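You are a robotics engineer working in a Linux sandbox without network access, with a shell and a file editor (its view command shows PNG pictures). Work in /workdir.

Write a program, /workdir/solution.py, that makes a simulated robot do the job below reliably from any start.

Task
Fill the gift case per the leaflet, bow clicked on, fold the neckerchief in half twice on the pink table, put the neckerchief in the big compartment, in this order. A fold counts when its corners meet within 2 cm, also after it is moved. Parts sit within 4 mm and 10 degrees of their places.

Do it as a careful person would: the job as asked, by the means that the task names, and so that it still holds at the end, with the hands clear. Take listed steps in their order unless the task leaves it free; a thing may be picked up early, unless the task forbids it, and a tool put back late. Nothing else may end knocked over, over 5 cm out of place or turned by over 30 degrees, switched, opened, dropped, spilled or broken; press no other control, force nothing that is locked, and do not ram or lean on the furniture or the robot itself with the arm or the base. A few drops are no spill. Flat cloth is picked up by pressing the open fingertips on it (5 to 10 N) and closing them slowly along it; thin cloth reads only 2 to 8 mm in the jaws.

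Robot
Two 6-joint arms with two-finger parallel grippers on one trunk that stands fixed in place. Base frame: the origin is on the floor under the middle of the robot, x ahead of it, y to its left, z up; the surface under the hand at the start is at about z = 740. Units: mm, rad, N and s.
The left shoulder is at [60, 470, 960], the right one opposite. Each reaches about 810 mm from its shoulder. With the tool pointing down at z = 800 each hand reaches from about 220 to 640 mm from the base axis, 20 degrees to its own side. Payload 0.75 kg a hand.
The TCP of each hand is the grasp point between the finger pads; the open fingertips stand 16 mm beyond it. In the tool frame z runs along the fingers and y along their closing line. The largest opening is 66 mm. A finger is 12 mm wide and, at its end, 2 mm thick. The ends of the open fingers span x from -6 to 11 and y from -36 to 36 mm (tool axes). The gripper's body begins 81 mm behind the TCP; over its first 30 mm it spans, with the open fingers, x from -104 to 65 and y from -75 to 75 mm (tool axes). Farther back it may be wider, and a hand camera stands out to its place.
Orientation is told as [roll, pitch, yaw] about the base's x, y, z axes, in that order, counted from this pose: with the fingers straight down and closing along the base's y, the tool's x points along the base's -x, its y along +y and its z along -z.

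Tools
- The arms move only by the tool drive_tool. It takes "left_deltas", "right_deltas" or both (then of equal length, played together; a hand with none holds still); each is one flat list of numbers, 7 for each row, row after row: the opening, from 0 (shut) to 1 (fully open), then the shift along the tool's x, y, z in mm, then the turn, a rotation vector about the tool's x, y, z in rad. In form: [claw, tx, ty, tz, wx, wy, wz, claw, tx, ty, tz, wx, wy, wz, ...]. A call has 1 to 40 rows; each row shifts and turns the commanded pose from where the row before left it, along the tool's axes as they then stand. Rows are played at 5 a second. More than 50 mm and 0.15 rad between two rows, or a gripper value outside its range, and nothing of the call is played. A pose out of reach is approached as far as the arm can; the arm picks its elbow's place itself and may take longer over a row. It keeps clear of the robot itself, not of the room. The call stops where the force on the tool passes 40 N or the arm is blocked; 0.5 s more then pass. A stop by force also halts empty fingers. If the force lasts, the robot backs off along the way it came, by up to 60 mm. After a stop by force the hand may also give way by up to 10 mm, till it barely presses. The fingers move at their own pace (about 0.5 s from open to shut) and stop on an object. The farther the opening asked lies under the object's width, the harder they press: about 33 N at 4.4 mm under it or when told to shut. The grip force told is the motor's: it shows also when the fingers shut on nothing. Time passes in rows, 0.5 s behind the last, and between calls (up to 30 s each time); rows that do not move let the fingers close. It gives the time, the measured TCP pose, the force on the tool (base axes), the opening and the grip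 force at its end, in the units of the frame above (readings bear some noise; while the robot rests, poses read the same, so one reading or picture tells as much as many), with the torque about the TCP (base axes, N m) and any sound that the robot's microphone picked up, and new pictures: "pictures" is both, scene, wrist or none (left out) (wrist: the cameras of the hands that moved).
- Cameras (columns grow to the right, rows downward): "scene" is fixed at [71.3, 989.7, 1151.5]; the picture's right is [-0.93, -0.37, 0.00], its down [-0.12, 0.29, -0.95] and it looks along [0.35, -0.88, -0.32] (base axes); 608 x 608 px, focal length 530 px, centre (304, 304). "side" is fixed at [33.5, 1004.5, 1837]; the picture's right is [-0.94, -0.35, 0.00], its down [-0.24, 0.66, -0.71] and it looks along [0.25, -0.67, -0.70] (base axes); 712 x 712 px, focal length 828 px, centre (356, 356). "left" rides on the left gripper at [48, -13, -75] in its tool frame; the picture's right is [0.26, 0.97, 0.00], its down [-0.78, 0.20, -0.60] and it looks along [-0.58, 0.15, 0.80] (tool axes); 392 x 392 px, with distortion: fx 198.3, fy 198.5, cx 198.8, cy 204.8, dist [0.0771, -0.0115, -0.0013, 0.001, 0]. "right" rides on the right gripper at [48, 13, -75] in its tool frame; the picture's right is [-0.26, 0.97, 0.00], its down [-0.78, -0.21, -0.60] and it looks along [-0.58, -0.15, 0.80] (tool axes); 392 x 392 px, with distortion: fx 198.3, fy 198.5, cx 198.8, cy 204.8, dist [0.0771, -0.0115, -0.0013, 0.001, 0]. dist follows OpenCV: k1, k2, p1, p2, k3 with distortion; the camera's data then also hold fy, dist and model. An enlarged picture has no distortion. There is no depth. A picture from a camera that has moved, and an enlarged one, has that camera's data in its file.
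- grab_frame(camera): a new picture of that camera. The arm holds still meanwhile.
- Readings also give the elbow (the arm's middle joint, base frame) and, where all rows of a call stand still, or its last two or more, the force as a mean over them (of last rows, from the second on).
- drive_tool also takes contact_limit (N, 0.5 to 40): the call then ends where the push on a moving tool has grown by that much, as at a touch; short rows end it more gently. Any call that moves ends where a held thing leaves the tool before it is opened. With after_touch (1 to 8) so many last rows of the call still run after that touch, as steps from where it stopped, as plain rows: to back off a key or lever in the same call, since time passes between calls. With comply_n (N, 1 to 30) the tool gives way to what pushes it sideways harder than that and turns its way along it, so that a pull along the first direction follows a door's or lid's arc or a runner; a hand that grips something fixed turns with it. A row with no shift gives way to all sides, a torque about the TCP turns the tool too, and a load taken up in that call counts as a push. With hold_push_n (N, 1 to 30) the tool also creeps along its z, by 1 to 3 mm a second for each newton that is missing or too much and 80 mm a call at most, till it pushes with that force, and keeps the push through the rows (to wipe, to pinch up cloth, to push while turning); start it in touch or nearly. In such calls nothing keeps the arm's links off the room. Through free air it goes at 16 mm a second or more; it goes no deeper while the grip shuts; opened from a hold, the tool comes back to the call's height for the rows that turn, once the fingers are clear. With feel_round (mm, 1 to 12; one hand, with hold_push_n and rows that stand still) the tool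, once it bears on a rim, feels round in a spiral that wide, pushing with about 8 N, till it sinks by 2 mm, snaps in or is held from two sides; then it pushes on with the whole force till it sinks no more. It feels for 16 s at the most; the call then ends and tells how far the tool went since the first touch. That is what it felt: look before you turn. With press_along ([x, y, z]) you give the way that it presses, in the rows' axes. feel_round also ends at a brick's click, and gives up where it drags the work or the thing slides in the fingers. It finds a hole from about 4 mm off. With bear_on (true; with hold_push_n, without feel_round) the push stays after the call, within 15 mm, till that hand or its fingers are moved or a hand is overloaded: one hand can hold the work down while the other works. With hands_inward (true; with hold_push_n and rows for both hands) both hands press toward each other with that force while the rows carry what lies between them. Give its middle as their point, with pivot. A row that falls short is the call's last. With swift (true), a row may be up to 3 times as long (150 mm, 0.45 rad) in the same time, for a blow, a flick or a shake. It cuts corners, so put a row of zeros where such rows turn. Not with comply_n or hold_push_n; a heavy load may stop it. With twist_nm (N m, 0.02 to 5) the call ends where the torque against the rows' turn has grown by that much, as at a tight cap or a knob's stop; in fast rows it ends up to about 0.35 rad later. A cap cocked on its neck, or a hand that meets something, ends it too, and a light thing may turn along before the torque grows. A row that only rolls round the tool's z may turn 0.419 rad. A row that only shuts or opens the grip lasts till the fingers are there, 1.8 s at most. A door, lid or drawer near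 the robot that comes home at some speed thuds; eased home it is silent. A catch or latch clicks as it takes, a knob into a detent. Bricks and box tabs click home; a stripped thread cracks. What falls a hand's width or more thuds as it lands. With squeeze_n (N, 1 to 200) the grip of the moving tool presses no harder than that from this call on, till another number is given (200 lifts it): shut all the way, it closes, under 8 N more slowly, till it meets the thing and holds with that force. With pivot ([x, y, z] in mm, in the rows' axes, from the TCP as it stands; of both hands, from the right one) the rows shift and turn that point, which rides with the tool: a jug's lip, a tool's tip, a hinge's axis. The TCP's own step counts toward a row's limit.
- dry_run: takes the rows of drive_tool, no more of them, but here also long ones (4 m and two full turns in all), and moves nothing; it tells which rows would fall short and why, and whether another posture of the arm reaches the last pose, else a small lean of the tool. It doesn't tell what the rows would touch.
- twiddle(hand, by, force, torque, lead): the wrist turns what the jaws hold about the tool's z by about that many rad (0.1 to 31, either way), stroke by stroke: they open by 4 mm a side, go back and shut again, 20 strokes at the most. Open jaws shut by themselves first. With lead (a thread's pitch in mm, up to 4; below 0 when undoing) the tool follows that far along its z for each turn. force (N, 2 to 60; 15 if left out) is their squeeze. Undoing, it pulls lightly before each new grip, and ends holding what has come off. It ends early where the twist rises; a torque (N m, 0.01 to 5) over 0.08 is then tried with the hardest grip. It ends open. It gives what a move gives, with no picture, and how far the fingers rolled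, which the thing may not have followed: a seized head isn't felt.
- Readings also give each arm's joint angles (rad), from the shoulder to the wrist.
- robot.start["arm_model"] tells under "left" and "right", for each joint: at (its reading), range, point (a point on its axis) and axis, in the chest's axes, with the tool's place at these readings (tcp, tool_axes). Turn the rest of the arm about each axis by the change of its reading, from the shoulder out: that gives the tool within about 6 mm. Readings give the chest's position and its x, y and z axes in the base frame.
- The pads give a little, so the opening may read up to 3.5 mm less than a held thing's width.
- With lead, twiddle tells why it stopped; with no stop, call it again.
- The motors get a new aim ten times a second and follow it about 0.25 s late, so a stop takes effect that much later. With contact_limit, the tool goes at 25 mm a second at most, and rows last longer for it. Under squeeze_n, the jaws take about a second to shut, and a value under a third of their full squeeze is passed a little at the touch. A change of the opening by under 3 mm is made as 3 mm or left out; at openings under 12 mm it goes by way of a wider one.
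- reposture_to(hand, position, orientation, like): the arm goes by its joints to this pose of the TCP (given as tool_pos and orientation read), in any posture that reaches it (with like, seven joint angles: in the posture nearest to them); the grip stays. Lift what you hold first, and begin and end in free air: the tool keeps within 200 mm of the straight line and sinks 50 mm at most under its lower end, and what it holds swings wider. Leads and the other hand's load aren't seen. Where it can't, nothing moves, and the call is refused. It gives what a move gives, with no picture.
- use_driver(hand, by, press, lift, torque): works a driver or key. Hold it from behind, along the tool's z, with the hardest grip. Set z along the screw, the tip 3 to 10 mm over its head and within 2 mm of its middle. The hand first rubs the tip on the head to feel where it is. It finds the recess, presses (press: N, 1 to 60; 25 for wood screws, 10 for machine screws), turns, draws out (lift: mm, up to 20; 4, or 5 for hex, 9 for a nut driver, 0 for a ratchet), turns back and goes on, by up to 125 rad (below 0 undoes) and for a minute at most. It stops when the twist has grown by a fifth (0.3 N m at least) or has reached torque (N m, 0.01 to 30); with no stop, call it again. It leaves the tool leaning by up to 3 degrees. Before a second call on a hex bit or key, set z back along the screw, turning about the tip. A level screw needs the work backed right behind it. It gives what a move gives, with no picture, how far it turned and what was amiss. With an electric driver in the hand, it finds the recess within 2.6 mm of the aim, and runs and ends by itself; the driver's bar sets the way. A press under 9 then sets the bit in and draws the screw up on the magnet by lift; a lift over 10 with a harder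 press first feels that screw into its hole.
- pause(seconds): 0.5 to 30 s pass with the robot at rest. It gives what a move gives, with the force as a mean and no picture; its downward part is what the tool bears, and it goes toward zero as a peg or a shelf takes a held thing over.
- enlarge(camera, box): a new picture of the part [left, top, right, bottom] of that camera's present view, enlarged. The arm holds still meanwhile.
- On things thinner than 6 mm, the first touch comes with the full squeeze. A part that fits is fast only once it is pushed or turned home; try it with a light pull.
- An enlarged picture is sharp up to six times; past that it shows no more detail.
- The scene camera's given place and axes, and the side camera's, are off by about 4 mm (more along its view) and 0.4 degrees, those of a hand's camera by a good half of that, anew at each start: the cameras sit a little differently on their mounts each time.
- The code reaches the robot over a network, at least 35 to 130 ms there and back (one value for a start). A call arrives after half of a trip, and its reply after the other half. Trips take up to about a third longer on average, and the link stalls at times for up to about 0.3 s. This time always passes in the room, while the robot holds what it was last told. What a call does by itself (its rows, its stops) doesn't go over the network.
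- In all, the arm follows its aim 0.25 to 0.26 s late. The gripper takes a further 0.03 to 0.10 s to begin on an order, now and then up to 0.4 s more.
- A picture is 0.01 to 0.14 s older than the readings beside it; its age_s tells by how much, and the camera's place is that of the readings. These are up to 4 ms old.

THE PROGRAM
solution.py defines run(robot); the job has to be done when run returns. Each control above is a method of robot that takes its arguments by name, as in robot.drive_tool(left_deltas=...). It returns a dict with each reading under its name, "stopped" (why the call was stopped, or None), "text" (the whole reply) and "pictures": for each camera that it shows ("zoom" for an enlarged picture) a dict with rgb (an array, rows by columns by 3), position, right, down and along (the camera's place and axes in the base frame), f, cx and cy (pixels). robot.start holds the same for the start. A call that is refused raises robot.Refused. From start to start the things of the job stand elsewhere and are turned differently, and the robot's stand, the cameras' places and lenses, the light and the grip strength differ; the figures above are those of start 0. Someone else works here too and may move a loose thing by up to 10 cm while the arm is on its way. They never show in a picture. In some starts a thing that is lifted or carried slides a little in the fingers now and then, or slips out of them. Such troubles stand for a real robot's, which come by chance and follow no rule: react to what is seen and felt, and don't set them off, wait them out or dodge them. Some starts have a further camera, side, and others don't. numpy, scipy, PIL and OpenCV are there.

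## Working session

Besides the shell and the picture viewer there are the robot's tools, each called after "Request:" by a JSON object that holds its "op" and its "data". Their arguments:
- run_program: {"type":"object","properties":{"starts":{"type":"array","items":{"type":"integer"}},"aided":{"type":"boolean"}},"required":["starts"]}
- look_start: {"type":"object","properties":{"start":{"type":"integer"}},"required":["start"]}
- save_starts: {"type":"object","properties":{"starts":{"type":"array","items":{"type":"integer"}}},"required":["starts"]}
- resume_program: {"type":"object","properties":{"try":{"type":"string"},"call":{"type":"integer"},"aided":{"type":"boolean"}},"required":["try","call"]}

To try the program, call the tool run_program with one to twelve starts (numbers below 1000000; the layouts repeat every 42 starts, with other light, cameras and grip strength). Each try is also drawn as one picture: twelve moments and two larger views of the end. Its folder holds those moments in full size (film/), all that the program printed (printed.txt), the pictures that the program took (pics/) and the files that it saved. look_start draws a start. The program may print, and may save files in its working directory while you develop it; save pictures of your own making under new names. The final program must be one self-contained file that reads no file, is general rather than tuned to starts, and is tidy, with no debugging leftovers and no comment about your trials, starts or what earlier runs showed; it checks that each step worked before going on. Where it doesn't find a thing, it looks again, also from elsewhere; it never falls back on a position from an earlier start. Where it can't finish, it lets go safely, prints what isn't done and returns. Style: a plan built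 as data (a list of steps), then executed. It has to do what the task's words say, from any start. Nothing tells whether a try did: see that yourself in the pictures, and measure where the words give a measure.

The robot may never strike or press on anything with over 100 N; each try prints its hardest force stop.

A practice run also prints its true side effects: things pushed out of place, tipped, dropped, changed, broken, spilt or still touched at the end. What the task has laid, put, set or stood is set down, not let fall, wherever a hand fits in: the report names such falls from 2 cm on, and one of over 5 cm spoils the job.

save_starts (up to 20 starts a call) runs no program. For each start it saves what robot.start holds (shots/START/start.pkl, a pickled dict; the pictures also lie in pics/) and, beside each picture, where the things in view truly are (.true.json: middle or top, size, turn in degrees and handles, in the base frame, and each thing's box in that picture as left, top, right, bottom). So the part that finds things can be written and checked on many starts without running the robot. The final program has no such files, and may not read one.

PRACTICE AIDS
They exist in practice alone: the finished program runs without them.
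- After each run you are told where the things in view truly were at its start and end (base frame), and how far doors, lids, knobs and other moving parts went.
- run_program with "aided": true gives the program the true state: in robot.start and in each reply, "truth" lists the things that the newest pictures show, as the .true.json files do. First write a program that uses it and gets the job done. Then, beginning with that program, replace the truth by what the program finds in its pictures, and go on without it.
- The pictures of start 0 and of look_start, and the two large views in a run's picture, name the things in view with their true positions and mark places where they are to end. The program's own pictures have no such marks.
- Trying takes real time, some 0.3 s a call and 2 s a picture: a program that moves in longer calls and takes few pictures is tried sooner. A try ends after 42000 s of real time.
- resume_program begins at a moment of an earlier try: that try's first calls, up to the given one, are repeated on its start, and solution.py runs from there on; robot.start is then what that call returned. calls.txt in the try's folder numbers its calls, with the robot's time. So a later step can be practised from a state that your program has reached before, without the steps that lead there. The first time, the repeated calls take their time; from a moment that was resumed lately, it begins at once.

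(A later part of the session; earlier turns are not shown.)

```bash
cd /workdir && cat src/sc_folding.py src/sz_plan.py
```

```text
# ---------------------------------------------------------------------------------------------
# Folding the cloth and putting it away
# ---------------------------------------------------------------------------------------------

class Fold:
    """Both hands take the near edge, so far in from its ends, and lay it on the far edge.

    They land off that by (x, y), since the pleats between the fingers unroll when they are let go.
    """

    def __init__(self, layers, opening, insets, landing):
        self.layers, self.opening, self.insets, self.landing = layers, opening, insets, landing


def edge_hand(arm, lean):
    """In the cloth's frame: the hand that closes along x, with its camera on the left, leaning to its own side."""
    return on_top(hand_at((0, 0, 0), -QUARTER, arm.sign * lean))


def first_in_reach(pinches, others=()):
    """The first of the pinches that is in reach and keeps clear of the hands at the others."""
    hands = [apply(other.above(0), ARM_POINTS[5]) for other in others]
    for pinch in pinches:
        if pinch.arm.leeway(pinch.above(30)) > 0.1 and pinch.arm.leeway(pinch.stroke(0)) > -0.07 and all(
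                ARM_SHAPES[5].distances(apply(inv(pinch.above(height)), points)).min() > 14
                for points in hands for height in (0, 25)):
            return pinch
    raise Trouble("the neckerchief is out of reach")


def edge_pinches(fold, corners):
    """The least leaning pinches at the two corners, the right one first."""
    pinches = {}
    for arm in sorted(corners, key=lambda arm: arm.sign):
        edge = corners[arm] @ frame((0, -arm.sign * fold.insets[arm.side], 0))
        options = (Pinch(arm, edge, edge_hand(arm, lean), fold.opening, fold.layers) for lean in LEANS)
        pinches[arm] = first_in_reach(options, pinches.values())
    return pinches


def near_corners(world, pose):
    return {arm: pose @ frame(world.cloth.shape.high * (-1, arm.sign, 0)) for arm in world.arms.values()}


def take_near_edge(world, fold):
    """Pinches both ends of the near edge; a hand that misses measures its corner anew."""
    corners = near_corners(world, world.cloth.pose())
    empty = list(edge_pinches(fold, corners))
    for _ in range(4):
        pinches = edge_pinches(fold, corners)
        for arm in empty:
            arm.grip = fold.opening
            travel(world, arm, lean_into_reach(arm, frame((0, 30 * min(arm.sign, 0), 0)) @ pinches[arm].above(50)))
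            corners[arm] = find_corner(world, arm, corners[arm], (-1, arm.sign))
            near(world, "CORNER " + arm.side, corners[arm])  # DEV
        pinches = edge_pinches(fold, corners)
        pick_up([pinches[arm] for arm in empty])
        held(world, "HELD", world.cloth.pose(), empty)  # DEV
        empty = [arm for arm in pinches if not holding(arm)]
        if not empty:
            return pinches
    raise Trouble("the fingers get no hold of the neckerchief")


class Hem:
    """The edge that both hands hold.  Its way is told from the place where it is to land."""

    def __init__(self, world, fold, pinches):
        right, left = (pinch.spot() for pinch in pinches.values())
        self.world, self.fold = world, fold
        self.place, self.half = between(left, right, 2)[0], norm((left - right)[:3, 3]) / 2
        self.hands = {arm: pinch.hand for arm, pinch in pinches.items()}

    def pose(self, arm, x, y, z):
        """The hand at its end of the hem, turned a little if it has to keep clear of the case."""
        room = Room(self.world, arm, [self.world.cloth], parked=True)
        spot = self.place @ frame((x, y + arm.sign * (self.half + 1), z))
        poses = [spot @ yawed(turn) @ self.hands[arm] for turn in (0, 0.08, -0.08, 0.16, -0.16, 0.3, -0.3)]
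        return best_of(poses, lambda pose: room.arm_gap(lean_into_reach(arm, pose)), 15)

    def go(self, x, y, z, step=10.0, learn=0.0):
        carry({arm: self.pose(arm, x, y, z) for arm in self.hands}, step, learn)
        if not all(map(holding, self.hands)):
            raise Trouble("the neckerchief has slipped out")

    def aim(self, behind):
        """Measures the far corners, which creep along while the cloth is lifted."""
        reach = self.half + self.fold.insets["right"]
        right, left = (find_corner(self.world, arm, self.place @ frame((0, arm.sign * reach, 0)), (1, arm.sign), behind)
                       for arm in self.hands)
        turn = np.clip(heading((inv(right) @ left)[:, 3]) - QUARTER, -0.2, 0.2)
        self.place = right @ yawed(turn) @ frame((0, reach, 0))
        near(self.world, "SEEN left", left), near(self.world, "SEEN right", right)  # DEV


def lay_over(world, hem):
    """Lifts the hem high, so that the far edge creeps into reach, lays the lower half out again and the upper on it.

    A hem of two layers stays curled: its open end is tipped forward as it lands, and then smoothed out.
    """
    right, (x, y), curls = world.arms["right"], hem.fold.landing, hem.fold.layers > 1
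    aside = np.clip(apply(inv(hem.place), world.case.pose()[:3, 3] + (20, -166, 0))[1] - hem.half, -40, 40)
    for height in (50, 120, 210):
        hem.go(0, aside * (height > 50), height)
    hem.place = hem.place @ frame((130, aside, 0))
    hem.aim(60)
    hem.go(-178, 0, 160)
    shot(world, "up")  # DEV
    hem.go(x - 101, 0, 135)
    hem.go(x - 51, y, 100, 8, 0.7)
    hem.aim(25)
    hem.hands[right] = on_top(frame(turn=(0, 0.7 * curls, 0)) @ hem.hands[right])
    hem.go(x - 16, y, 54, 8, 0.7)
    hem.go(x - 2, y, 24, 6, 0.7)
    checkpoint(world, "over%d" % hem.fold.layers, hem)  # DEV
    hem.go(x, y, 2.5 + 1.2 * hem.fold.layers)
    hem_result(world, "LAND", hem)  # DEV
    release(hem.hands, 7)
    hem_result(world, "REL", hem)  # DEV
    world.cloth.layers *= 2
    world.cloth.put(None, hem.place @ frame((-80, 0, 0), (0, 0, 0 if curls else QUARTER)), np.zeros(6))
    if curls:
        smooth(world, right, hem.place @ frame((x - 24, y - hem.half, 0)))
        hem_result(world, "END", hem)  # DEV


def beside_case(world, x, y, gap):
    """A place on the table, moved sideways as far as the gap to the case's middle and the table's edge demand."""
    return x, np.clip(y, *(world.case.pose()[1, 3] - gap - (185, 0))), TABLE_Z


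def room_behind(world, fold, pose):
    """How much nearer to the robot's stand the hands could come when they pinch the cloth at that pose."""
    hands = []
    for arm, pinch in edge_pinches(fold, near_corners(world, pose)).items():
        hand = pinch.stroke(pinch.opening)
        hands += [hand, link_frames(arm.side, arm.tool.readings_at(hand))[-1]]
    return min(STAND.distances(apply(hand, ARM_POINTS[5])).min() for hand in hands) - 12


def folding_place(world, fold):
    """Where the near left corner is to lie: turned to the left arm and well out, as far as the leaflet allows."""
    def room(corner):
        pose = corner @ frame(world.cloth.shape.high * (1, -1, 0))
        behind = room_behind(world, fold, pose)
        return behind > 5, min(room_round(world, frame((-20, 0, 0)) @ pose, 32) - 20, behind)

    return max((frame(beside_case(world, 286 - 2.5 * k, -145, 211), (0, 0, max(0.22 - 0.02 * k, 0.03))) for k in range(16)),
               key=room)


def fold_cloth(world, fold):
    cloth, arm = world.cloth, world.arms["right"]
    if cloth.layers == fold.layers:
        note("PLACE", folding_place(world, fold)[:2, 3])  # DEV
        lay_ready(world, arm, folding_place(world, fold), (-1, 1), lambda: room_behind(world, fold, cloth.pose()) > 0)
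        lay_over(world, Hem(world, fold, take_near_edge(world, fold)))
    look_at_cloth(world, arm)
    checkpoint(world, "fold%d" % fold.layers)  # DEV


def swing_round(world):
    """Draws the far end of the strip round, so that it can be turned without meeting the case."""
    slide(world, world.arms["right"], frame(beside_case(world, world.cloth.pose()[0, 3] + 35, -270, 336)), (120, -15, 0))


def compartment(world):
    """The frame at the middle of the big compartment's floor whose x points to the folding place."""
    return world.case.pose() @ frame((28, 0, FLOOR), (0, 0, -QUARTER))


def distance(arm, pose):
    return norm((pose[:3, 3] - SHOULDERS[arm.side])[:2])


def stow_cloth(world):
    """Takes the packet by its last crease and draws it over the wall, so low that it stays flat."""
    cloth, middle, right = world.cloth, compartment(world), world.arms["right"]
    arm = right if distance(right, middle) < 692 else world.arms["left"]
    lay_ready(world, right, middle @ frame((157, 0, -FLOOR)), (-1, 0))
    result(world, "FLAT", cloth.pose())  # DEV
    checkpoint(world, "ready")  # DEV
    crease = cloth.pose() @ frame((-cloth.shape.high[0], 0, 0))
    pinch = first_in_reach(Pinch(arm, crease, on_top(hand_at((0, 0, 0), QUARTER, lean)), 38, 3, 0.7) for lean in LEANS)
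    make_way(world, arm)
    arm.grip = pinch.opening
    travel(world, arm, lean_into_reach(arm, pinch.above(60)))
    pick_up([pinch])
    carry({arm: middle @ frame((135, 0, 56)) @ pinch.hand}, 8)
    if not holding(arm):
        raise Trouble("the fingers get no hold of it")
    for x, z in ((75, 52), (20, 39), (max(-42, distance(arm, middle) - 716), 10)):
        carry({arm: middle @ on_top(hand_at((x, 0, 0), QUARTER), z)}, 8)
        note("GAP", filled(world, arm))  # DEV
    release([arm], 16)
    cloth.put(None, middle, np.zeros(6))
    result(world, "INCASE", middle)  # DEV


def centre_cloth(world):
    """Sees to it that the packet lies on the compartment's floor, clear of the walls."""
    middle = compartment(world)
    arm = min(world.arms.values(), key=lambda arm: distance(arm, middle))
    points = apply(inv(middle), silhouette(world, list(views_of_cloth(world, arm)), middle[2, 3])[0]) * (1, 1, 0)
    inside = points[abs(points).max(1) < 90]
    if len(inside) < 1500:
        raise Trouble("it does not lie in the compartment")
    miss = (points.min(0) + points.max(0)) / 2
    note("INSIDE", points.min(0), points.max(0), len(inside))  # DEV
    if norm(miss) > 24 or len(inside) < 3200:
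        world.cloth.put(None, middle @ frame(miss), np.zeros(6))
        slide(world, arm, middle, inside.mean(0) - miss)
        result(world, "SLID", middle)  # DEV
        raise Trouble("it lay against a wall")


# ---------------------------------------------------------------------------------------------
# The plan
# ---------------------------------------------------------------------------------------------

CELL_X = -108.25
INTO_SLOTS = [(0, 0, 34), (0, 0, 21)]
ALONG_DIVIDER = [(-3, 0, 41), (-3, 0, 35), (1.4, 0, 33.5), (1.4, 0, 26), (0, 0, 21)]
INTO_CELL = [(0, 0, 42), (0, 0, 10)]
PLAN = [
    ("look round", survey, ()),
    ("draw the case near", draw_case_near, ()),
    ("long divider", fit_part, (LONG, Place((-79, 0, FLOOR + 19), QUARTER, INTO_SLOTS, (1.5, 2.5)))),
    *[("short divider", fit_part, (SHORT, Place((CELL_X, y, FLOOR + 19), 0, ALONG_DIVIDER, (0, 1.3))))
      for y in (-50, 0, 50)],
    ("incense box", fit_part, (INCENSE, Place((CELL_X, -75.5, FLOOR + 39), 0, INTO_CELL))),
    ("soap box", fit_part, (SOAP, Place((CELL_X, 75.5, FLOOR + 39), 0, INTO_CELL))),
    ("amber oil bottle", fit_part, (AMBER, Place((CELL_X, -25, FLOOR + 45), 0, INTO_CELL))),
    ("rose water bottle", fit_part, (ROSE, Place((CELL_X, 25, FLOOR + 45), 0, INTO_CELL))),
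    ("greeting card", fit_part,
     (GREETING, Place((PIN_X, CLIP_Y, RIM + 23), QUARTER, [(0, 0, 16), (0, 0, 5)], (1.5, 0)))),
    ("bow", fit_part, (RIBBON, Place((PIN_X, 0, RIM + 12), 0, [(0, 0, 11), (0, 0, 2)], (1.5, 1.5), clicks=True))),
    ("first fold", fold_cloth, (Fold(1, 34, {"left": 21, "right": 17}, (-9, -4)),)),
    ("swing the neckerchief round", swing_round, ()),
    ("second fold", fold_cloth, (Fold(2, 38, {"left": 21, "right": 24}, (-28, -10)),)),
    ("neckerchief into the big compartment", stow_cloth, ()),
    ("neckerchief clear of the walls", centre_cloth, ()),
]
TRIES = 6


def carry_out(world, name, action, arguments):
    """Repeats a step till its own checks pass; tells whether they did."""
    for _ in range(TRIES):
        try:
            let_go(world)
            action(world, *arguments)
            return True
        except (Trouble, world.robot.Refused) as trouble:
            print(f"{name}: {trouble}")
            note("TROUBLE", trouble)  # DEV
    return False


def clear_hands(world):
    for arm in world.arms.values():
        park(world, arm)


def run(robot):
    world = World(robot)
    undone = list(itertools.dropwhile(lambda step: carry_out(world, *step), PLAN))
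    carry_out(world, "take the hands clear", clear_hands, ())
    print("Not done: " + ", ".join(name for name, _, _ in undone) if undone else "All done.")
```

```bash
cd /workdir && cat src/dev.py; cat tmp/cloth.py; echo ------; cat tmp/exp.py; echo -----; cat tmp/e1.py; echo ----; cat tools/b.sh tools/o.sh tools/w.sh tools/ed.py
```

```text
import contextlib, pickle, time, os, traceback
np.set_printoptions(precision=2, suppress=True, linewidth=200)
DEV = dict(n=0, t=0.0, moves=[], draw=True, dir='.', last=None)


def note(*words):
    print('%.0f' % DEV['t'], *[('%.2f' % w if isinstance(w, (float, np.floating)) else w.round(1) if isinstance(w, np.ndarray) and w.dtype.kind == 'f' else w) for w in words])


def record(reply):
    DEV['t'] = reply['time_s']
    if reply['stopped'] or 'short' in reply['text'] or 'measured one' in reply['text']:
        note('STOP', [l[:40] + l[40:].split('as the arm can')[-1][:90] for l in reply['text'].split('\n') if 'stopped in' in l or 'reach' in l])


def trace(view, node, outline, share):
    if not DEV['draw']:
        return
    if not hasattr(view, 'im'):
        DEV['n'] += 1
        view.id = DEV['n']
        view.im = np.clip(view.rgb[..., ::-1], 0, 255).astype(np.uint8).copy()
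        view.k = 0
    if len(outline) >= 12:
        view.pose = view.camera.pose()
        off, q = outline.match(2)
        for u, g in zip(outline.pixels, q):
            cv2.circle(view.im, tuple(np.round(u * 16).astype(int)), 6, (0, 255, 0) if g > 0.25 else (255, 255, 0), -1, cv2.LINE_AA, 4)
        view.k += 1
        cv2.putText(view.im, '%s %.2f' % (node.name, share), (3, 14 + 12 * view.k), 0, 0.4, (255, 255, 255), 1)
    cv2.imwrite('%s/v%03d_%s.jpg' % (DEV['dir'], view.id, view.camera.name), view.im, [1, 92])


class Recorder:
    def __init__(self, robot):
        self.robot, self.start, self.Refused, self.log, self.truth = robot, robot.start, robot.Refused, [('start', {}, robot.start)], {}

    def __getattr__(self, name):
        def call(**k):
            r = getattr(self.robot, name)(**k)
            self.log.append((name, k, r))
            if r.get('truth'):
                new = {t['name'] for t in r['truth']}
                same = DEV.get('truth_t') == DEV['t']
                DEV['truth'] = r['truth'] + [t for t in DEV.get('truth') or [] if t['name'] not in new or (same and t['centre'] not in [u.get('centre') for u in r['truth']] if 'centre' in t else False)]
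                DEV['truth_t'] = DEV['t']
            return r
        return call


def devrun(main):
    def go(robot):
        rec = Recorder(robot)
        with contextlib.redirect_stdout(open('out.txt', 'w', buffering=1)):
            try:
                t = time.time()
                main(rec)
            except Exception:
                print(traceback.format_exc())
            finally:
                print('real', time.time() - t, 'cpu', time.process_time())
                pickle.dump(DEV['moves'], open('moves.pkl', 'wb'))
                pickle.dump([(n, k, {a: ({c: {d: e for d, e in p.items() if d != 'rgb'} for c, p in b.items()} if a == 'pictures' else b) for a, b in r.items()}) for n, k, r in rec.log], open('log.pkl', 'wb'))
    return go


def compare(world, names=None):
    tr = DEV.get('truth') or []
    c = [t for t in tr if t['name'] == 'gift case']
    if not c:
        return
    M = frame((*c[0]['centre'][:2], 740), (0, 0, np.radians(c[0]['yaw'] + 90))) @ inv(world.case.pose())
    out = []
    for p in world.things:
        T = M @ p.pose()
        ts = [t for t in tr if t['name'] == p.name]
        if names and (p.name not in names or p is not next(x for x in world.parts if x.name == p.name and not x.place)):
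            continue
        if ts:
            t = min(ts, key=lambda t: norm(T[:3, 3] - t['centre']))
            n = 360 / getattr(getattr(p, 'kind', None), 'symmetry', 4)
            out.append('%s %s %.0f' % (p.name[:5], (T[:3, 3] - t['centre']).round(1), 0 if n < 20 else (np.degrees(heading(T[:, 0])) - t.get('yaw', 0) + 45) % 90 - 45))
        else:
            out.append('%s @%s %.0f' % (p.name[:7], T[:3, 3].round(), np.degrees(heading(T[:, 0]))))
    note('ERR', '; '.join(out), 'MISSING', [p.name for p in world.parts if p not in world.things])


def true_misfit(part, place):
    tr = DEV.get('truth') or []
    c = [t for t in tr if t['name'] == 'gift case']
    ts = [t for t in tr if t['name'] == part.name]
    if not c or not ts:
        return None
    M = inv(frame((*c[0]['centre'][:2], 740), (0, 0, np.radians(c[0]['yaw'] + 90))))
    t = min(ts, key=lambda t: norm(apply(M, t['centre']) - place.local[:3, 3]))
    return '%s yaw %s tilt %s case %s %s' % ((apply(M, t['centre']) - place.local[:3, 3]).round(1), t['yaw'], t.get('tilt'), c[0]['centre'][:2], c[0]['yaw'])


def all_steps(robot, first=0, last=99):
    world = DEV['world'] = World(robot)
    for name, f, a in PLAN[:2] + PLAN[max(first, 2):last]:
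        note('STEP', name)
        if not carry_out(world, name, f, a):
            return note('FAILED', name)


def variant():
    for k in range(99):
        try:
            os.mkdir('/workdir/tmp/var/%d' % k)
            note('VARIANT', k)
            return k
        except FileExistsError:
            pass


def true(world):
    """true corners in the belief's frame (tied by the case)"""
    for cam in world.fixed_cameras[::-1] + ['right', 'left']:
        tr = world.robot.grab_frame(camera=cam).get('truth') if world.robot.start.get('truth') else None
        t = [t for t in tr or [] if t['name'] == 'neckerchief']
        if t:
            c = DEV['corners'] = np.array(t[0]['own_corners'], float); DEV['top'] = int(t[0]['top_z'] - 740), t[0].get('lies_open')
            if world.cloth.layers == 1 and c[:, 2].max() < 742 and norm(c[0] - c[3]) > 300:
                DEV['M'] = world.cloth.pose() @ inv(frame((*c.mean(0)[:2], 740), (0, 0, heading(c[2] - c[1] + c[3] - c[0]))))
            return apply(DEV.get('M', np.eye(4)), c)


def ints(a):
    return str(np.round(a).astype(int).tolist()).replace(' ', '')


def near(world, tag, F):
    c = true(world)
    if c is not None:
        d = apply(inv(F), c); note(tag, ints(d[norm(d, axis=1) < 60]))


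def filled(world, arm):
    K = world.case.pose(); r = Room(world, arm, world.things)
    r.solids += [(CASE, inv(K))] + [(a[0].shape, inv(K @ a[1].local)) for _, _, a in PLAN if len(a) == 2 and isinstance(a[0], Kind)]
    return int(r.arm_gap(arm.pose()))


def held(world, tag, F, arms):
    c = true(world)
    if c is not None:
        ds = [apply(inv(F), c) - apply(inv(F), a.tip()) for a in arms]
        note(tag + str(world.cloth.layers), *[ints(d[norm(d, axis=1) < 70]) for d in ds], *[filled(world, a) for a in arms])


def shot(world, tag, pts=None):
    if DEV.get('shots') is not False and world.robot.start.get('truth'):
        if pts is None:
            m = true(world); pts = np.r_[m + 30, m - 30, m - (70, 0, 0)]
        v = world.picture('scene', pts); DEV['k'] = DEV.get('k', 0) + 1
        if v:
            cv2.imwrite('c%02d_%s%d.jpg' % (DEV['k'], tag, world.cloth.layers), np.clip(v.rgb[..., ::-1], 0, 255).astype(np.uint8))


def result(world, tag, F):
    c = true(world)
    if c is not None:
        pairs = [(0, 3), (1, 2)] if world.cloth.layers == 1 else list(itertools.combinations(range(4), 2))
        d = np.array([c[i] - c[j] for i, j in pairs])
        rel = (d if len(d) == 2 else c[:3] - c[3]) @ F[:3, :3]
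        note(tag + str(world.cloth.layers), 'gap %d xy %d' % (round(norm(d, axis=1).max()), round(norm(d[:, :2], axis=1).max())), ints(rel), ints(apply(inv(F), c)[3 if len(rel) == 3 else 2, :2]), *DEV['top'])
        shot(world, tag)


def hem_result(world, tag, hem):
    if hem.fold.layers > 1 or tag != 'LAND':
        result(world, tag, hem.place @ frame((0, -hem.half - hem.fold.insets["right"], 0)))


def checkpoint(world, tag, extra=None):
    import sys, types
    if not DEV.get('checkpoints'):
        return
    m = sys.modules[__name__] = types.ModuleType(__name__); m.__dict__.update(globals())

    class P(pickle.Pickler):
        def persistent_id(self, o):
            return 'robot' if o is world.robot else 'none' if isinstance(o, np.ndarray) and o.size > 140000 and o is not world.belief.cov else known.get(id(o))
    known = constants(); known = {id(v): k for k, v in known.items()}
    P(open('cp_%s.pkl' % tag, 'wb')).dump((world, extra, {k: DEV[k] for k in ('M', 't') if k in DEV}))
    note('CHECKPOINT', tag, len(world.robot.log) - 1)


def constants():
    c = {k: v for k, v in globals().items() if isinstance(v, (Shape, Kind))}
    c.update({'plan%d_%d' % (i, j): a for i, step in enumerate(PLAN) for j, a in enumerate(step[2])})
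    return c


def restore(robot, tags):
    """finds the checkpoint whose joints match robot.start"""
    import sys, types, glob
    m = sys.modules[__name__] = types.ModuleType(__name__); m.__dict__.update(globals()); known = constants()

    class U(pickle.Unpickler):
        def persistent_load(self, k):
            return robot if k == 'robot' else known.get(k)
    for f in sorted(glob.glob('/workdir/runs/%s.pkl' % tags)):
        world, extra, dev = U(open(f, 'rb')).load()
        if all(norm(a.tool.joints - joints_for(s, frame(robot.start[s + '_tool_pos'], Rotation.from_euler('xyz', robot.start[s + '_orientation']).as_rotvec()) @ TOOL_DOWN)) < 0.004 for s, a in world.arms.items()):
            DEV.update(dev); note('RESTORED', f.split('/')[-2:])
            return world, extra
    raise Trouble('no checkpoint')


def draw_silhouette(views, grid, mask, free):
    ims = [np.uint8(np.clip(sample(v.rgb, v.project(grid))[..., ::-1], 0, 255)) * v.shows(v.project(grid))[..., None] for v in views]
    ims = [cv2.resize(i, None, fx=2, fy=2) for i in ims]
    for i in ims:
        cv2.drawContours(i, cv2.findContours(cv2.resize(np.uint8(mask), None, fx=2, fy=2), cv2.RETR_LIST, cv2.CHAIN_APPROX_NONE)[0], -1, (0, 255, 0), 1)
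    DEV['k'] = DEV.get('k', 0) + 1
    cv2.imwrite('s%02d.jpg' % DEV['k'], np.hstack([i[110:-110, 110:-110][::-1] for i in ims]))
def main(robot):
    DEV.update(draw=False, checkpoints=True)
    globals()['TRIES'] = 2
    all_steps(robot, 12)
------
def closeup(world, tag, F, cam, r=40):
    v = world.picture(cam, apply(F @ frame((-15, 15, 0)), centred(2 * r, 2 * r, r))); DEV['k'] = DEV.get('k', 0) + 1
    if v:
        im = np.clip(v.rgb[..., ::-1], 0, 255).astype(np.uint8).copy()
        for i, p in enumerate(v.project(true(world))):
            cv2.putText(im, '1234'[[3, 0, 1, 2].index(i)], (int(p[0]) + 2, int(p[1]) - 2), 0, 0.45, (0, 255, 0), 1); cv2.circle(im, (int(p[0]), int(p[1])), 2, (0, 255, 0), -1)
        cv2.imwrite('z%02d_%s.jpg' % (DEV['k'], tag), im)
def show(world, tag, F):
    result(world, tag, F); closeup(world, tag, F, 'right', 35)
-----
def hem_result(world, tag, hem):
    DEV['F'] = F = hem.place @ frame((0, -hem.half - hem.fold.insets["right"], 0))
    if tag == 'REL':
        result(world, tag, F)
smooth0 = smooth
def smooth(world, R, spot):
    F = DEV['F']
    for y in ((24, 6), (11,))[DEV['v'] % 2]:
        smooth0(world, R, F @ frame((-54, y, 0)))
        show(world, 'STROKE%d_' % y, F)
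    nudge(world, R, F @ frame((-3, 10, 0)), (-1, 0, 0)); show(world, 'XPUSH', F)
    nudge(world, R, F @ frame((-14, -2, 0)), (0, 1, 0)); show(world, 'YPUSH', F)
def main(robot):
    DEV.update(draw=False, checkpoints=True, shots=False, v=variant())
    globals()['TRIES'] = 3
    PLAN[14][2][0].landing = (-32, -10)
    all_steps(robot, 12, 16)
----
# build dev solution with a main from stdin
rm -rf tmp/var; mkdir tmp/var; cat src/s*.py src/dev.py > solution.py; cat >> solution.py; echo 'run = devrun(main)' >> solution.py; python3 -c "exec(open('solution.py').read())"
n=$(ls runs | tail -1 | cut -d_ -f1); for d in runs/${n}_*; do echo == $d; grep -E "$1" $d/out.txt | cut -c1-${2:-400}; grep -A30 Traceback $d/out.txt | grep -v "^ *[~^]" | tail -5 | head -3; done
n=$(ls runs | tail -1 | cut -d_ -f1); for d in runs/${n}_*; do echo -n "${d#runs/}: "; grep OUTLINE $d/out.txt | sed -E 's/.*OUTLINE \[[^]]*\] [-0-9.]+ \[ *([0-9]+)[.0-9]* +([0-9]+)[.0-9]* *\].*/\1x\2/' | uniq | tr '\n' ' '; echo; done
def ed(f,*pairs):
    import glob
    f=glob.glob(f'src/{f}*')[0];s=open(f).read()
    for a,b in zip(pairs[::2],pairs[1::2]):
        if isinstance(a,tuple):
            assert s.count(a[0])==1,(s.count(a[0]),a[0]);i=s.index(a[0]);j=s.index(a[1],i+1) if a[1] else len(s);s=s[:i]+b+s[j:]
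        else:
            assert s.count(a)==1,(s.count(a),a);s=s.replace(a,b)
    open(f,'w').write(s)
```

```bash
cd /workdir && cat src/s1_geometry.py src/s5_arm.py src/s7_routes.py
```

```text
"""Fill the gift case, fold the neckerchief twice and lay it in the big compartment.

All things are known by shape and colour only.  Their places, and the errors of the arms and
cameras, are estimated together from outlines in the pictures.  Units: mm, rad, N.
"""
import copy
import functools
import itertools

import cv2
import numpy as np
from numpy.linalg import inv, norm
from scipy.spatial import ConvexHull
from scipy.spatial.transform import Rotation

# ---------------------------------------------------------------------------------------------
# Geometry and kinematics
# ---------------------------------------------------------------------------------------------

TABLE_Z = 740.0
UP = np.array([0.0, 0.0, 1.0])
TOOL_DOWN = np.diag([-1.0, 1.0, -1.0, 1.0])
FINGERTIP = np.array([4.5, 0.0, 16.0])
FULL_OPENING = 66.0

SHOULDERS = {"left": np.array([60.0, 470.0, 960.0]), "right": np.array([60.0, -470.0, 960.0])}
LINKS = np.array([[0, 0, 0], [0, 0, 0], [59.5, 0, 300], [0, 0, 0], [0, 0, 300], [0, 0, 199.75]])
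AXES = np.eye(3)[[2, 1, 1, 2, 1, 2]]
JOINT_MIN = np.array([-3.05, -1.81, 0.45, -3.05, 0.15, -3.05])
JOINT_MAX = np.array([3.05, 1.22, 2.9, 3.05, 2.19, 3.05])


class Trouble(Exception):
    """A step did not work out."""


class Slipped(Trouble):
    """A move ended early, since something gave way between the fingers."""


def frame(shift=(0, 0, 0), turn=(0, 0, 0)):
    pose = np.eye(4)
    pose[:3, :3] = cv2.Rodrigues(np.array(turn, float))[0]
    pose[:3, 3] = shift
    return pose


def yawed(angle):
    return frame(turn=(0, 0, angle))


def raised(pose, height):
    return frame((0, 0, height)) @ pose


def apply(pose, points):
    return np.asarray(points, float) @ pose[:3, :3].T + pose[:3, 3]


def turn_of(pose):
    return Rotation.from_matrix(pose[:3, :3]).as_rotvec()


def heading(vector):
    return np.arctan2(vector[1], vector[0])


def unit(vector):
    return vector / (norm(vector, axis=-1, keepdims=True) + 1e-12)


def best_of(options, merit, enough):
    """The first option whose merit is enough, or else the best."""
    rated = []
    for option in options:
        rated.append((merit(option), option))
        if rated[-1][0] >= enough:
            break
    return max(rated, key=lambda entry: entry[0])[1]


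def between(start, end, count):
    """Evenly spaced poses after start, up to end."""
    shift, turn = end[:3, 3] - start[:3, 3], turn_of(inv(start) @ end)
    return [frame(shift * k / count) @ start @ frame(turn=turn * k / count) for k in range(1, count + 1)]


def line(start, end, step, turn_step=0.1):
    shift, turn = end[:3, 3] - start[:3, 3], turn_of(inv(start) @ end)
    return between(start, end, int(max(norm(shift) / step, norm(turn) / turn_step)) + 1)


def link_frames(side, joints):
    frames = [frame(SHOULDERS[side])]
    for link, axis, angle in zip(LINKS, AXES, joints):
        frames.append(frames[-1] @ frame(link, axis * angle))
    return frames[1:]


def joints_for(side, pose):
    """Elbow-up joint angles for a tool pose; beyond reach the arm comes out straight."""
    wrist = pose[:3, 3] - LINKS[5, 2] * pose[:3, 2] - SHOULDERS[side]
    upper, fore, crank = norm(LINKS[2]), LINKS[4, 2], np.arctan2(LINKS[2, 0], LINKS[2, 2])
    bend = np.arccos(np.clip((wrist @ wrist - upper ** 2 - fore ** 2) / (2 * upper * fore), -1, 1))
    waist = heading(wrist)
    shoulder = (np.arctan2(norm(wrist[:2]), wrist[2]) - crank
                - np.arctan2(fore * np.sin(bend), upper + fore * np.cos(bend)))
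    elbow = bend + crank
    rest = (yawed(waist) @ frame(turn=(0, shoulder + elbow, 0))).T @ pose
    return np.array([waist, shoulder, elbow, heading(rest[:, 2]), np.arccos(np.clip(rest[2, 2], -1, 1)),
                     np.arctan2(rest[2, 1], -rest[2, 0])])


def joint_axes(frames):
    return np.array([f[:3, :3] @ axis for f, axis in zip(frames, AXES)]), np.array([f[:3, 3] for f in frames])


def gravity_torques(frames):
    axes, origins = joint_axes(frames)
    torques = np.zeros(6)
    for link, mass, centre in ((1, 0.8, (20, 0, 220)), (3, 0.7, (0, 0, 170)), (5, 0.9, (-10, 0, -110))):
        arms = apply(frames[link], centre) - origins
        torques[:link + 1] += (9.81e-3 * mass * (arms[:, 0] * axes[:, 1] - arms[:, 1] * axes[:, 0]))[:link + 1]
    return torques


# ---------------------------------------------------------------------------------------------
# Moving an arm
# ---------------------------------------------------------------------------------------------

class Arm:
    """Drives one soft arm: each joint is aimed past its goal by its sag and its friction."""
    SAG = np.array([0, -0.0025, -0.0015, -0.024, -0.005, 0])
    PLAY = np.array([0.0018, 0.0023, 0.001, 0.0024, 0.003, 0.0025])
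    PLAY_PER_LOAD = np.array([0, 0.0015, 0.0013, 0, 0.004, 0])
    GIVE = 0.0028  # rad for each N m

    def __init__(self, robot, belief, side):
        self.robot, self.side, self.sign, self.tool = robot, side, np.sign(SHOULDERS[side][1]), Tool(belief, side)
        self.hand = Node(belief, self.tool, np.eye(4), np.zeros(6), name=side + " hand")
        self.grip, self.bias, self.held, self.heard = FULL_OPENING, np.zeros(6), None, ""
        self.read(robot.start)
        self.command, self.in_step = self.tool.joints, False

    def read(self, reply):
        if self.hand.shape is None or abs(reply[self.side + "_opening"] - self.tool.opening) > 0.05:
            self.hand.shape = fingers(reply[self.side + "_opening"])
        self.tool.read(reply)
        self.force = np.array(reply[self.side + "_ft_force"])  # DEV
        self.squeeze = reply[self.side + "_finger_force"]
        self.heard += str(reply.get("heard", ""))

    def pose(self):
        return self.tool.pose()

    def shapes(self):
        frames = self.tool.frames()
        return [(shape, frames[link]) for link, shape in [*ARM_SHAPES.items(), (5, self.hand.shape)]]

    def tip(self):
        return apply(self.pose(), FINGERTIP)

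    def leeway(self, pose):
        """How far the joints are from their limits at that pose."""
        joints = self.tool.readings_at(pose)
        return min((joints - JOINT_MIN).min(), (JOINT_MAX - joints).min())

    def reaches(self, pose):
        return self.leeway(pose) > 0.03

    def allowed(self, joints):
        """The nearest command that the robot takes: within the joints' ranges, and clear of its stand."""
        joints = np.clip(joints, JOINT_MIN - 0.1 * (JOINT_MIN > 0), JOINT_MAX)
        pose = link_frames(self.side, joints)[-1]
        lack = 22.5 - STAND.distances(apply(pose, RAIL)).min()
        return joints_for(self.side, frame((lack, 0, 0)) @ pose) if lack > 0 else joints

    def friction(self, joints):
        """The middle and half the width of the band of commands in which the joints stay there."""
        load = gravity_torques(link_frames(self.side, joints))
        return joints + self.bias + self.SAG * load, self.PLAY + self.PLAY_PER_LOAD * abs(load)

    def aims(self, path):
        """Commands that first take up the play and then lead the joints along the path."""
        middle, play = self.friction(self.tool.joints)
        lead, last, aims = np.clip((self.command - middle) / play, -1, 1), self.tool.joints, []
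        for joints in path:
            lead = np.clip(lead + (joints - last) / 0.001, -1, 1)
            if not aims:
                aims.append(middle + 0.8 * lead * play)
            middle, play = self.friction(joints)
            aims.append(middle + lead * play)
            last = joints
        return [self.allowed(aim) for aim in aims]

    def follow(self, path, grips=None, learn=0.0, **options):
        drive({self: path}, {self: grips}, learn, **options)

    def move(self, pose, step=8.0, learn=0.0, **options):
        """Goes in a straight line, by step mm a row."""
        self.follow([self.tool.readings_at(p) for p in line(self.pose(), pose, step)], learn=learn, **options)

    def settle(self, pose, tolerance=1.2, point=FINGERTIP, height=4.5):
        """Lines the point of the tool up over its goal.  It sinks with each try, to keep the play on one side."""
        for attempt in range(5):
            goal = within_reach(self, raised(pose, height * (1 - attempt / 4)))
            self.move(goal, learn=0.5 if attempt else 0.75)
            miss = apply(self.pose(), point) - apply(goal, point)
            if norm(miss * (1, 1, 0.5)) < tolerance * (1 + attempt / 5):
                break
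        note("settle", attempt, miss, turn_of(self.pose() @ inv(goal)) * 1e3)  # DEV

    def bent(self, joints, force):
        """The joint readings to aim at so that the hand, held at these, pushes with the force."""
        frames = link_frames(self.side, joints)
        axes, origins = joint_axes(frames)
        return joints + self.GIVE * np.cross(axes, frames[-1][:3, 3] - origins) @ force / 1000

    def push(self, force, path=None, grips=None):
        """Pushes on what the hand touches with the given force, and keeps that up along the poses of a path."""
        if path is None:
            self.follow([self.bent(self.tool.joints, share * force) for share in (0.4, 0.7, 1, 1)])
        else:
            self.follow([self.bent(self.tool.readings_at(pose), force) for pose in path], grips)

    def set_grip(self, opening, **options):
        self.grip = opening
        self.read(self.robot.drive_tool(**{self.side + "_deltas": [opening / FULL_OPENING] + [0] * 6}, **options))

    def resync(self):
        """Makes the robot's commanded pose equal to ours again; in free air only."""
        self.command, self.in_step = np.clip(self.friction(self.tool.joints)[0], JOINT_MIN, JOINT_MAX), True
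        pose = link_frames(self.side, self.command)[-1]
        angles = Rotation.from_matrix((pose @ TOOL_DOWN)[:3, :3]).as_euler("xyz")
        self.read(self.robot.reposture_to(hand=self.side, position=pose[:3, 3].tolist(), orientation=angles.tolist()))


def drive(paths, grips, learn=0.0, **options):
    """Plays equally long paths of joint readings on one or both arms, with an opening for each step if given.

    learn is how much of the final miss goes into the arms' bias.
    """
    rows = {arm: [] for arm in paths}
    for k, aims in enumerate(zip(*[arm.aims(path) for arm, path in paths.items()])):
        legs = [[link_frames(arm.side, joints)[-1] for joints in (arm.command, aim)] for arm, aim in zip(paths, aims)]
        count = max(len(line(*leg, 48, 0.145)) for leg in legs)
        for arm, aim, (start, end) in zip(paths, aims, legs):
            arm.command = aim
            if k and grips.get(arm) is not None:
                arm.grip = grips[arm][k - 1]
            shift, turn = (inv(start) @ end)[:3, 3] / count, turn_of(inv(start) @ end) / count
            rows[arm] += [[arm.grip / FULL_OPENING, *apply(frame(turn=-turn * i), shift), *turn] for i in range(count)]
    play(rows, **options)
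    for arm, path in paths.items():
        arm.bias = np.clip(arm.bias + learn * (path[-1] - arm.tool.joints), -0.025, 0.025)


def play(rows, **options):
    """Sends equally many rows of drive_tool to one or both arms."""
    robot, count = next((arm.robot, len(own)) for arm, own in rows.items())
    for first in range(0, count, 40):
        deltas = {arm.side + "_deltas": np.ravel(own[first:first + 40]).tolist() for arm, own in rows.items()}
        reply = robot.drive_tool(**deltas, **options)
        for arm in rows:
            arm.grip = deltas[arm.side + "_deltas"][-7] * FULL_OPENING
            arm.read(reply)
        record(reply)  # DEV
        if reply["stopped"] or "now the measured one" in reply["text"] or "out of reach" in reply["text"]:
            for arm in rows:
                arm.command, arm.in_step = arm.tool.joints, False
            raise (Slipped if "left the tool" in reply["text"] else Trouble)("the arm was stopped")


# ---------------------------------------------------------------------------------------------
# Finding a way
# ---------------------------------------------------------------------------------------------

class Room:
    """What one arm has to keep clear of."""

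    def __init__(self, world, arm, ignore=(), parked=False):
        self.arm = arm
        solids = [(TABLE, np.eye(4)), (STAND, np.eye(4))]
        solids += [(node.shape, node.pose()) for node in world.things if node not in ignore and node is not arm.held]
        solids += [entry for other in world.arms.values() if other is not arm and not parked for entry in other.shapes()]
        self.solids = [(shape, inv(pose)) for shape, pose in solids]

    def gap(self, points, enough=30.0):
        gap = enough
        for shape, inverse in self.solids:
            local = apply(inverse, points)
            local = local[((local > shape.low - gap) & (local < shape.high + gap)).all(1)]
            if len(local):
                gap = min(gap, shape.distances(local).min())
        return gap

    def arm_gap(self, pose):
        frames = link_frames(self.arm.side, joints_for(self.arm.side, pose))
        return self.gap(np.vstack([apply(frames[link], points) for link, points in ARM_POINTS.items()]))


def finger_points(opening):
    return FINGER_POINTS + np.sign(FINGER_POINTS) * (0, opening / 2 - 10, 0)


def within_reach(arm, pose):
    """The pose, shifted level towards or away from the shoulder as little as it takes."""
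    outwards = unit((pose[:3, 3] - LINKS[5, 2] * pose[:3, 2] - SHOULDERS[arm.side]) * (1, 1, 0))
    for shift in sorted(range(-400, 200, 5), key=abs):
        if arm.reaches(frame(outwards * shift) @ pose):
            return frame(outwards * shift) @ pose
    raise Trouble("out of reach")


def route(arm, goal, load, height, tuck):
    """Poses that lift the load to the height, swing it over, tucked in by so many mm, and lower it."""
    def lifted(pose):
        return raised(pose, max(0, TABLE_Z + height - apply(pose, load)[:, 2].min()))

    start = arm.pose()
    ends = [within_reach(arm, lifted(pose)) for pose in (start, goal)]
    first, last = (joints_for(arm.side, pose) for pose in ends)
    count = int(max(norm(ends[1][:3, 3] - ends[0][:3, 3]) / 35, abs(last - first).max() / 0.13, tuck / 12)) + 1
    swing = []
    for share in np.arange(1, count) / count:
        pose = link_frames(arm.side, first + (last - first) * share)[-1]
        inwards = unit((SHOULDERS[arm.side] - pose[:3, 3]) * (1, 1, 0))
        swing.append(within_reach(arm, lifted(frame(inwards * tuck * np.sin(np.pi * share)) @ pose)))
    return line(start, ends[0], 22) + swing + ends[1:] + line(ends[1], goal, 18)


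def travel(world, arm, goal):
    """Takes the hand to the goal, over and round whatever is in the way."""
    room, load = Room(world, arm), finger_points(max(arm.grip, arm.tool.opening))
    if arm.held:
        load = np.r_[load, apply(arm.held.local(), surface_points(arm.held.shape, 12))]

    def clearance(pose):
        return min(room.gap(apply(pose, load)), room.arm_gap(pose))

    wanted, routes = min(14, clearance(arm.pose()) - 1, clearance(goal) - 1), []
    lowest = 0 if norm((goal - arm.pose())[:2, 3]) < 20 else 62
    for tuck, height in itertools.product((0, 70, 140), (lowest, 90, 118, 170)):
        poses = route(arm, goal, load, height, tuck)
        routes.append((min(map(clearance, poses)), poses))
        if routes[-1][0] >= wanted:
            break
    gap, poses = max(routes, key=lambda entry: entry[0])
    if gap < min(wanted, 3) - 2:
        raise Trouble("no free way for the arm")
    arm.follow([arm.tool.readings_at(pose) for pose in poses])


def park(world, arm):
    rest = hand_at(SHOULDERS[arm.side] * (1, 1.25, 1) + (250, 0, 0), 0)
    if norm(arm.pose()[:3, 3] - rest[:3, 3]) > 60:
        travel(world, arm, rest)


def make_way(world, arm):
    for other in world.arms.values():
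        if other is not arm:
            park(world, other)
```

```bash
cd /workdir && cat src/sa_sight.py src/s6_world.py; ls runs | tail -20; ls runs/070_*17*
```

```text
# ---------------------------------------------------------------------------------------------
# Seeing the cloth.  In its frame the next crease runs along y and an open edge lies at -y.
# ---------------------------------------------------------------------------------------------

def closed(mask, size=11):
    disc = cv2.getStructuringElement(cv2.MORPH_ELLIPSE, (size, size))
    return cv2.morphologyEx(np.uint8(mask), cv2.MORPH_CLOSE, disc) > 0


def silhouette(world, views, level):
    """The points at that level which all views take for cloth, and those of them on its rim."""
    steps, centre = np.arange(-320, 321, 2.0), world.cloth.pose()[:3, 3]
    grid = np.stack(np.meshgrid(centre[0] + steps, centre[1] + steps, [level + 2]), -1)[:, :, 0]
    seen = free = np.zeros(grid.shape[:2], bool)
    for view in views:
        at = np.float32(view.project(grid))
        depth = np.minimum(cast(view, view.arms + world.scene(world.cloth)[1:], view.grid(130))[0], 1e4)
        depth = sample(cv2.erode(np.float32(depth.reshape(130, 130)), np.ones((3, 3))), at / view.size * 130 - 0.5)
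        hidden = ~view.shows(at, 2) | (depth < 0.95 * norm(grid - view.pose[:3, 3], axis=2))
        red, blue, _ = np.moveaxis(sample(view.tints, at), -1, 0)
        purple = (blue > 0.17) & (abs(red - 0.4) < 0.24) & ~hidden
        seen, free = seen | closed(purple), free | ~closed(purple | hidden)
    _, labels, stats, _ = cv2.connectedComponentsWithStats(cv2.morphologyEx(np.uint8(seen & ~free), cv2.MORPH_OPEN, None))
    mask = closed((labels > 0) & (stats[labels, cv2.CC_STAT_AREA] > 250), 61)
    draw_silhouette(views, grid, mask, free)  # DEV
    return grid[mask], grid[mask & (cv2.dilate(np.uint8(free), None) > 0)]


def edge_of(rim, axis, sign, span):
    """The line through the rim's points on one side, within a span along it: (slope, offset)."""
    rim = rim[(rim[:, 1 - axis] > span[0]) & (rim[:, 1 - axis] < span[1]) & (sign * rim[:, axis] > 0)]
    if len(rim) < 6:
        raise Trouble("an edge of the neckerchief is hidden")
    along, out = rim[:, 1 - axis], rim[:, axis]
    edge = 0, np.median(out)
    for scale in (12, 6, 4, 4):
        edge = np.polyfit(along, out, 1, w=1 / (1 + ((out - np.polyval(edge, along)) / scale) ** 2))
    return edge


def outline_cloth(world, views):
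    """Fits a rectangle to the folded cloth, by its open edge and the corners at that."""
    cloth, (area, rim) = world.cloth, silhouette(world, views, TABLE_Z)
    if len(area) < 1500:
        raise Trouble("the neckerchief is not to be seen")
    centre, size, angle = cv2.minAreaRect(np.float32(area[:, :2]))
    poses = [frame((*centre, TABLE_Z), (0, 0, np.radians(angle) + k * QUARTER)) for k in range(4)
             if size[k % 2] > 0.65 * size[1 - k % 2]]
    pose = max(poses, key=lambda option: option[:3, 0] @ cloth.pose()[:3, 0])
    x, y, _ = apply(inv(pose), area).max(0)
    pose = pose @ yawed(np.clip(edge_of(apply(inv(pose), rim), 1, -1, (22 - x, x - 22))[0], -0.2, 0.2))
    own = apply(inv(pose), rim)
    span, spot = ((14 - y, 0.3 * y), 25 - y) if cloth.layers == 2 else ((-30, 45), 0)
    xs = [np.polyval(edge_of(own, 0, sign, span), spot) for sign in (-1, 1)]
    ys = [edge_of(own, 1, sign, (-45, 45))[1] for sign in (-1, 1)]
    cloth.put(None, pose @ frame((np.mean(xs), np.mean(ys), 0)), np.zeros(6))
    cloth.shape = sheet(np.ptp(xs), np.ptp(ys))
    note("OUTLINE", cloth.pose()[:2, 3], np.degrees(heading(cloth.pose()[:, 0])), 2 * cloth.shape.high[:2], np.array(size))  # DEV
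    shares = np.ptp([xs, ys], axis=1) / (680 / cloth.layers, 170)
    if shares.min() < 0.65 or shares.max() > 1.15:
        raise Trouble("the neckerchief does not lie folded in half")


def find_spread_cloth(world, arm):
    """Measures the cloth while it still lies spread out; its x is taken to point away from the robot."""
    cloth, arm.grip = world.cloth, FULL_OPENING
    make_way(world, arm)
    if cloth in world.things:
        travel(world, arm, within_reach(arm, hand_at(cloth.pose()[:3, 3] + (-40, 0, 190), 0)))
    if cloth not in world.things or not world.track(cloth, world.pictures(arm, around(cloth, 30)), on_table(2, 0.01)):
        views = look_round(world, arm) + [world.picture(name) for name in world.fixed_cameras]
        candidates = TableMap(views, world.scene(cloth)[2:]).find(CLOTH, ["purple"], [(np.eye(4), spins(15, QUARTER))])
        if not world.identify(cloth, views, candidates, on_table(8, 0.08)):
            raise Trouble("the neckerchief is not to be seen")
    cloth.put(None, max((cloth.pose() @ yawed(angle) for angle in spins(4)), key=lambda pose: pose[0, 0]), on_table(2, 0.01))


def views_of_cloth(world, arm):
    """Pictures of the folded cloth from above both of its sides."""
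    make_way(world, arm)
    arm.grip = FULL_OPENING
    lookouts = [[world.cloth.pose() @ hand_at((0, way * y, 200), way * QUARTER, -0.25) for y in (-40, 80)]
                for way in (1, -1)]
    for pose in min(lookouts, key=lambda poses: sum(strain(arm, pose, 0) for pose in poses)):
        travel(world, arm, within_reach(arm, pose))
        yield world.picture(arm.side)


def look_at_cloth(world, arm):
    if world.cloth.layers == 1:
        find_spread_cloth(world, arm)
    else:
        outline_cloth(world, list(views_of_cloth(world, arm)))


def find_corner(world, arm, guess, way, behind=45):
    """The frame guess, shifted to the cloth's corner that points the given way (signs of x and y)."""
    own = apply(inv(guess), silhouette(world, [world.picture(arm.side)], TABLE_Z - 1)[0])[:, :2] * way
    own = own[((own > (-behind, -120)) & (own < 60)).all(1)]
    if len(own) < 40:
        raise Trouble("a corner of the neckerchief is not to be seen")
    own = own[norm(own - own[own.sum(1).argmax()], axis=1) < 28]
    return guess @ frame((*(np.percentile(own, 98, axis=0) + 1) * way, 0))




# ---------------------------------------------------------------------------------------------
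# The workplace as the robot knows it
# ---------------------------------------------------------------------------------------------

def surface_points(shape, spacing):
    """Points along all edges of a shape."""
    starts, ends = shape.points[shape.edges[:, 0]], shape.points[shape.edges[:, 1]]
    points = np.vstack([np.linspace(a, b, int(norm(b - a) / spacing) + 2) for a, b in zip(starts, ends)])
    return points[np.unique((points / (spacing / 2)).round(), axis=0, return_index=True)[1]]


ARM_POINTS = {link: surface_points(ARM_SHAPES[link], 18) for link in (3, 5)}
FINGER_POINTS = surface_points(fingers(20), 9)


def hand_at(tip, yaw, lean=0.0, towards=None):
    """A tool pose by its fingertips' place; with lean they point out along the heading towards."""
    towards = yaw if towards is None else towards
    return frame(tip, (0, 0, towards)) @ frame(turn=(0, -lean, 0)) @ yawed(yaw - towards) @ TOOL_DOWN @ frame(-FINGERTIP)


class World:
    def __init__(self, robot):
        self.robot, self.belief, self.dice = robot, Belief(), np.random.default_rng(0)
        self.arms = {side: Arm(robot, self.belief, side) for side in SHOULDERS}
        self.cameras, self.balances, self.first_views = {}, {}, {}
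        self.case, self.cloth, self.racks, self.parts, self.things = None, None, [], [], []
        for name, picture in robot.start["pictures"].items():
            self.add_camera(name, picture)
        self.fixed_cameras = [name for name in self.cameras if name not in self.arms]

    def add_camera(self, name, picture):
        axes = Rotation.from_matrix(np.array([picture[key] for key in ("right", "down", "along")]).T)
        pose = frame(picture["position"], axes.as_rotvec())
        if name in self.arms:
            tool = self.arms[name].tool
            camera = Node(self.belief, tool, inv(tool.pose()) @ pose, (2.5, 2, 3.5, 0.004, 0.004, 0.004), name=name)
        else:
            camera = Node(self.belief, None, pose, (6, 6, 6, 0.006, 0.006, 0.006), name=name)
        view = View(picture, camera)
        pixels = view.project(block(np.arange(230, 700, 10), np.arange(-450, 450, 10), [TABLE_Z]))
        colours = sample(view.rgb, pixels[view.shows(pixels)][None])[0]
        pink = (abs(tint(colours) - COLOURS["table"][0]) < (0.13, 0.18, 0.6)).all(1)
        self.cameras[name] = camera
        self.balances[name] = TABLE_RGB / np.median(colours[pink], 0) if pink.sum() > 50 else np.ones(3)
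        self.first_views[name] = View(picture, camera, self.balances[name], self.arm_shapes())

    def add(self, name, shape):
        return Node(self.belief, None, np.eye(4), np.zeros(6), shape, name)

    def scene(self, without=None):
        """The things on the table and the furniture, as (shape, pose)."""
        return [(TABLE, np.eye(4)), (STAND, np.eye(4))] + [(node.shape, node.pose()) for node in self.things
                                                           if node is not without]

    def arm_shapes(self):
        return [entry for arm in self.arms.values() for entry in arm.shapes()]

    def develop(self, name, picture):
        """A view in which the known things have their usual brightness."""
        view = View(picture, self.cameras[name], self.balances[name], self.arm_shapes())
        pixels = view.grid(24)
        colours, tints = cast(view, self.scene() + view.arms, pixels)[3], sample(view.tints, pixels[None])[0]
        excess = [0.0] * 10
        for colour, weight in (("table", 4), ("cream", 2), ("rack", 1), ("wood", 1), ("purple", 1)):
            misses = tints[colours == colour] - COLOURS[colour][0]
            excess += list(misses[norm(misses[:, :2], axis=1) < 0.12, 2]) * weight
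        return View(picture, view.camera, self.balances[name] * np.exp(-1.1 * np.median(excess)), view.arms)

    def picture(self, name, points=None):
        """A new view from a camera, enlarged round the given points; None if it can't show them."""
        camera, whole = self.cameras[name], self.first_views[name]
        if points is None:
            return self.develop(name, self.robot.grab_frame(camera=name)["pictures"][name])
        pixels = whole.project(apply(whole.pose @ inv(camera.pose()), points))
        if not whole.shows(pixels).any():
            return None
        pixels = np.clip(pixels, 0, whole.size)
        width = int(np.clip(np.ptp(pixels, axis=0).max() * 1.1 + 16, whole.size[0] / 6, whole.size.min()))
        corner = np.clip((pixels.min(0) + pixels.max(0) - width) / 2, 0, whole.size - width).astype(int)
        reply = self.robot.enlarge(camera=name, box=[*corner.tolist(), *(corner + width).tolist()])
        return self.develop(name, reply["pictures"]["zoom"])

    def pictures(self, arm, points=None):
        views = [self.picture(name, points) for name in self.fixed_cameras + [arm.side]]
        return [view for view in views if view]

    def fit(self, views, node, need=0.5):
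        return fit(views, node, self.scene(node), self.dice, need)

    def choose(self, node, views, guesses, enough=np.inf):
        """Keeps the best confirmed of the guesses (bonus, pose or None for the present one, spread)."""
        before = best = (UNSEEN + 0.08, self.belief.mean, self.belief.cov, node.parent, node.anchor)
        for bonus, pose, spread in guesses:
            self.belief.mean, self.belief.cov = before[1].copy(), before[2].copy()
            node.parent, node.anchor = before[3:]
            if pose is None:
                node.loosen(spread)
            else:
                node.put(None, pose, spread)
            merit = bonus + self.fit(views, node, 0)
            note("candidate", node.name, node.pose()[:3, 3], bonus, merit - bonus)  # DEV
            if merit > best[0]:
                best = (merit, self.belief.mean, self.belief.cov, node.parent, node.anchor)
            if best[0] > enough:
                break
        _, self.belief.mean, self.belief.cov, node.parent, node.anchor = best
        return best is not before

    def identify(self, node, views, candidates, spread):
        """Puts the node at one of the candidates (score, pose), if the views confirm it."""
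        guesses = [(0.5 * score - 0.05, pose, spread) for score, pose in candidates
                   if score > max(0.04, 0.5 * candidates[0][0])]
        found = self.choose(node, views, guesses)
        if found and node not in self.things:
            self.things.append(node)
        return found

    def track(self, node, views, spread, scales=(1, 4, 4, 12)):
        """Measures a node again that has likely moved by the spread, but maybe by much more."""
        return self.choose(node, views, [(-0.03 * np.log(scale), None, np.multiply(spread, scale))
                                         for scale in scales], 0.7)
066_start9
067_start0
068_start17
068_start18
068_start47
068_start5
068_start51
068_start9
069_start17
069_start2
069_start4
069_start47
069_start51
069_start9
070_start12
070_start14
070_start17
070_start2
070_start6
070_start8
calls.txt
cp_fold1.pkl
cp_fold2.pkl
cp_over1.pkl
cp_over2.pkl
cp_ready.pkl
film
film.png
log.pkl
moves.pkl
out.txt
pics
printed.txt
s01.jpg
s02.jpg
s03.jpg
s04.jpg
s05.jpg
s06.jpg
s07.jpg
s08.jpg
s09.jpg
s10.jpg
s11.jpg
s12.jpg
s13.jpg
s14.jpg
s15.jpg
s16.jpg
s21.jpg
s22.jpg
s23.jpg
s24.jpg
s25.jpg
solution.py
z17_STROKE24_.jpg
z18_STROKE6_.jpg
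z19_XPUSH.jpg
z20_YPUSH.jpg
```

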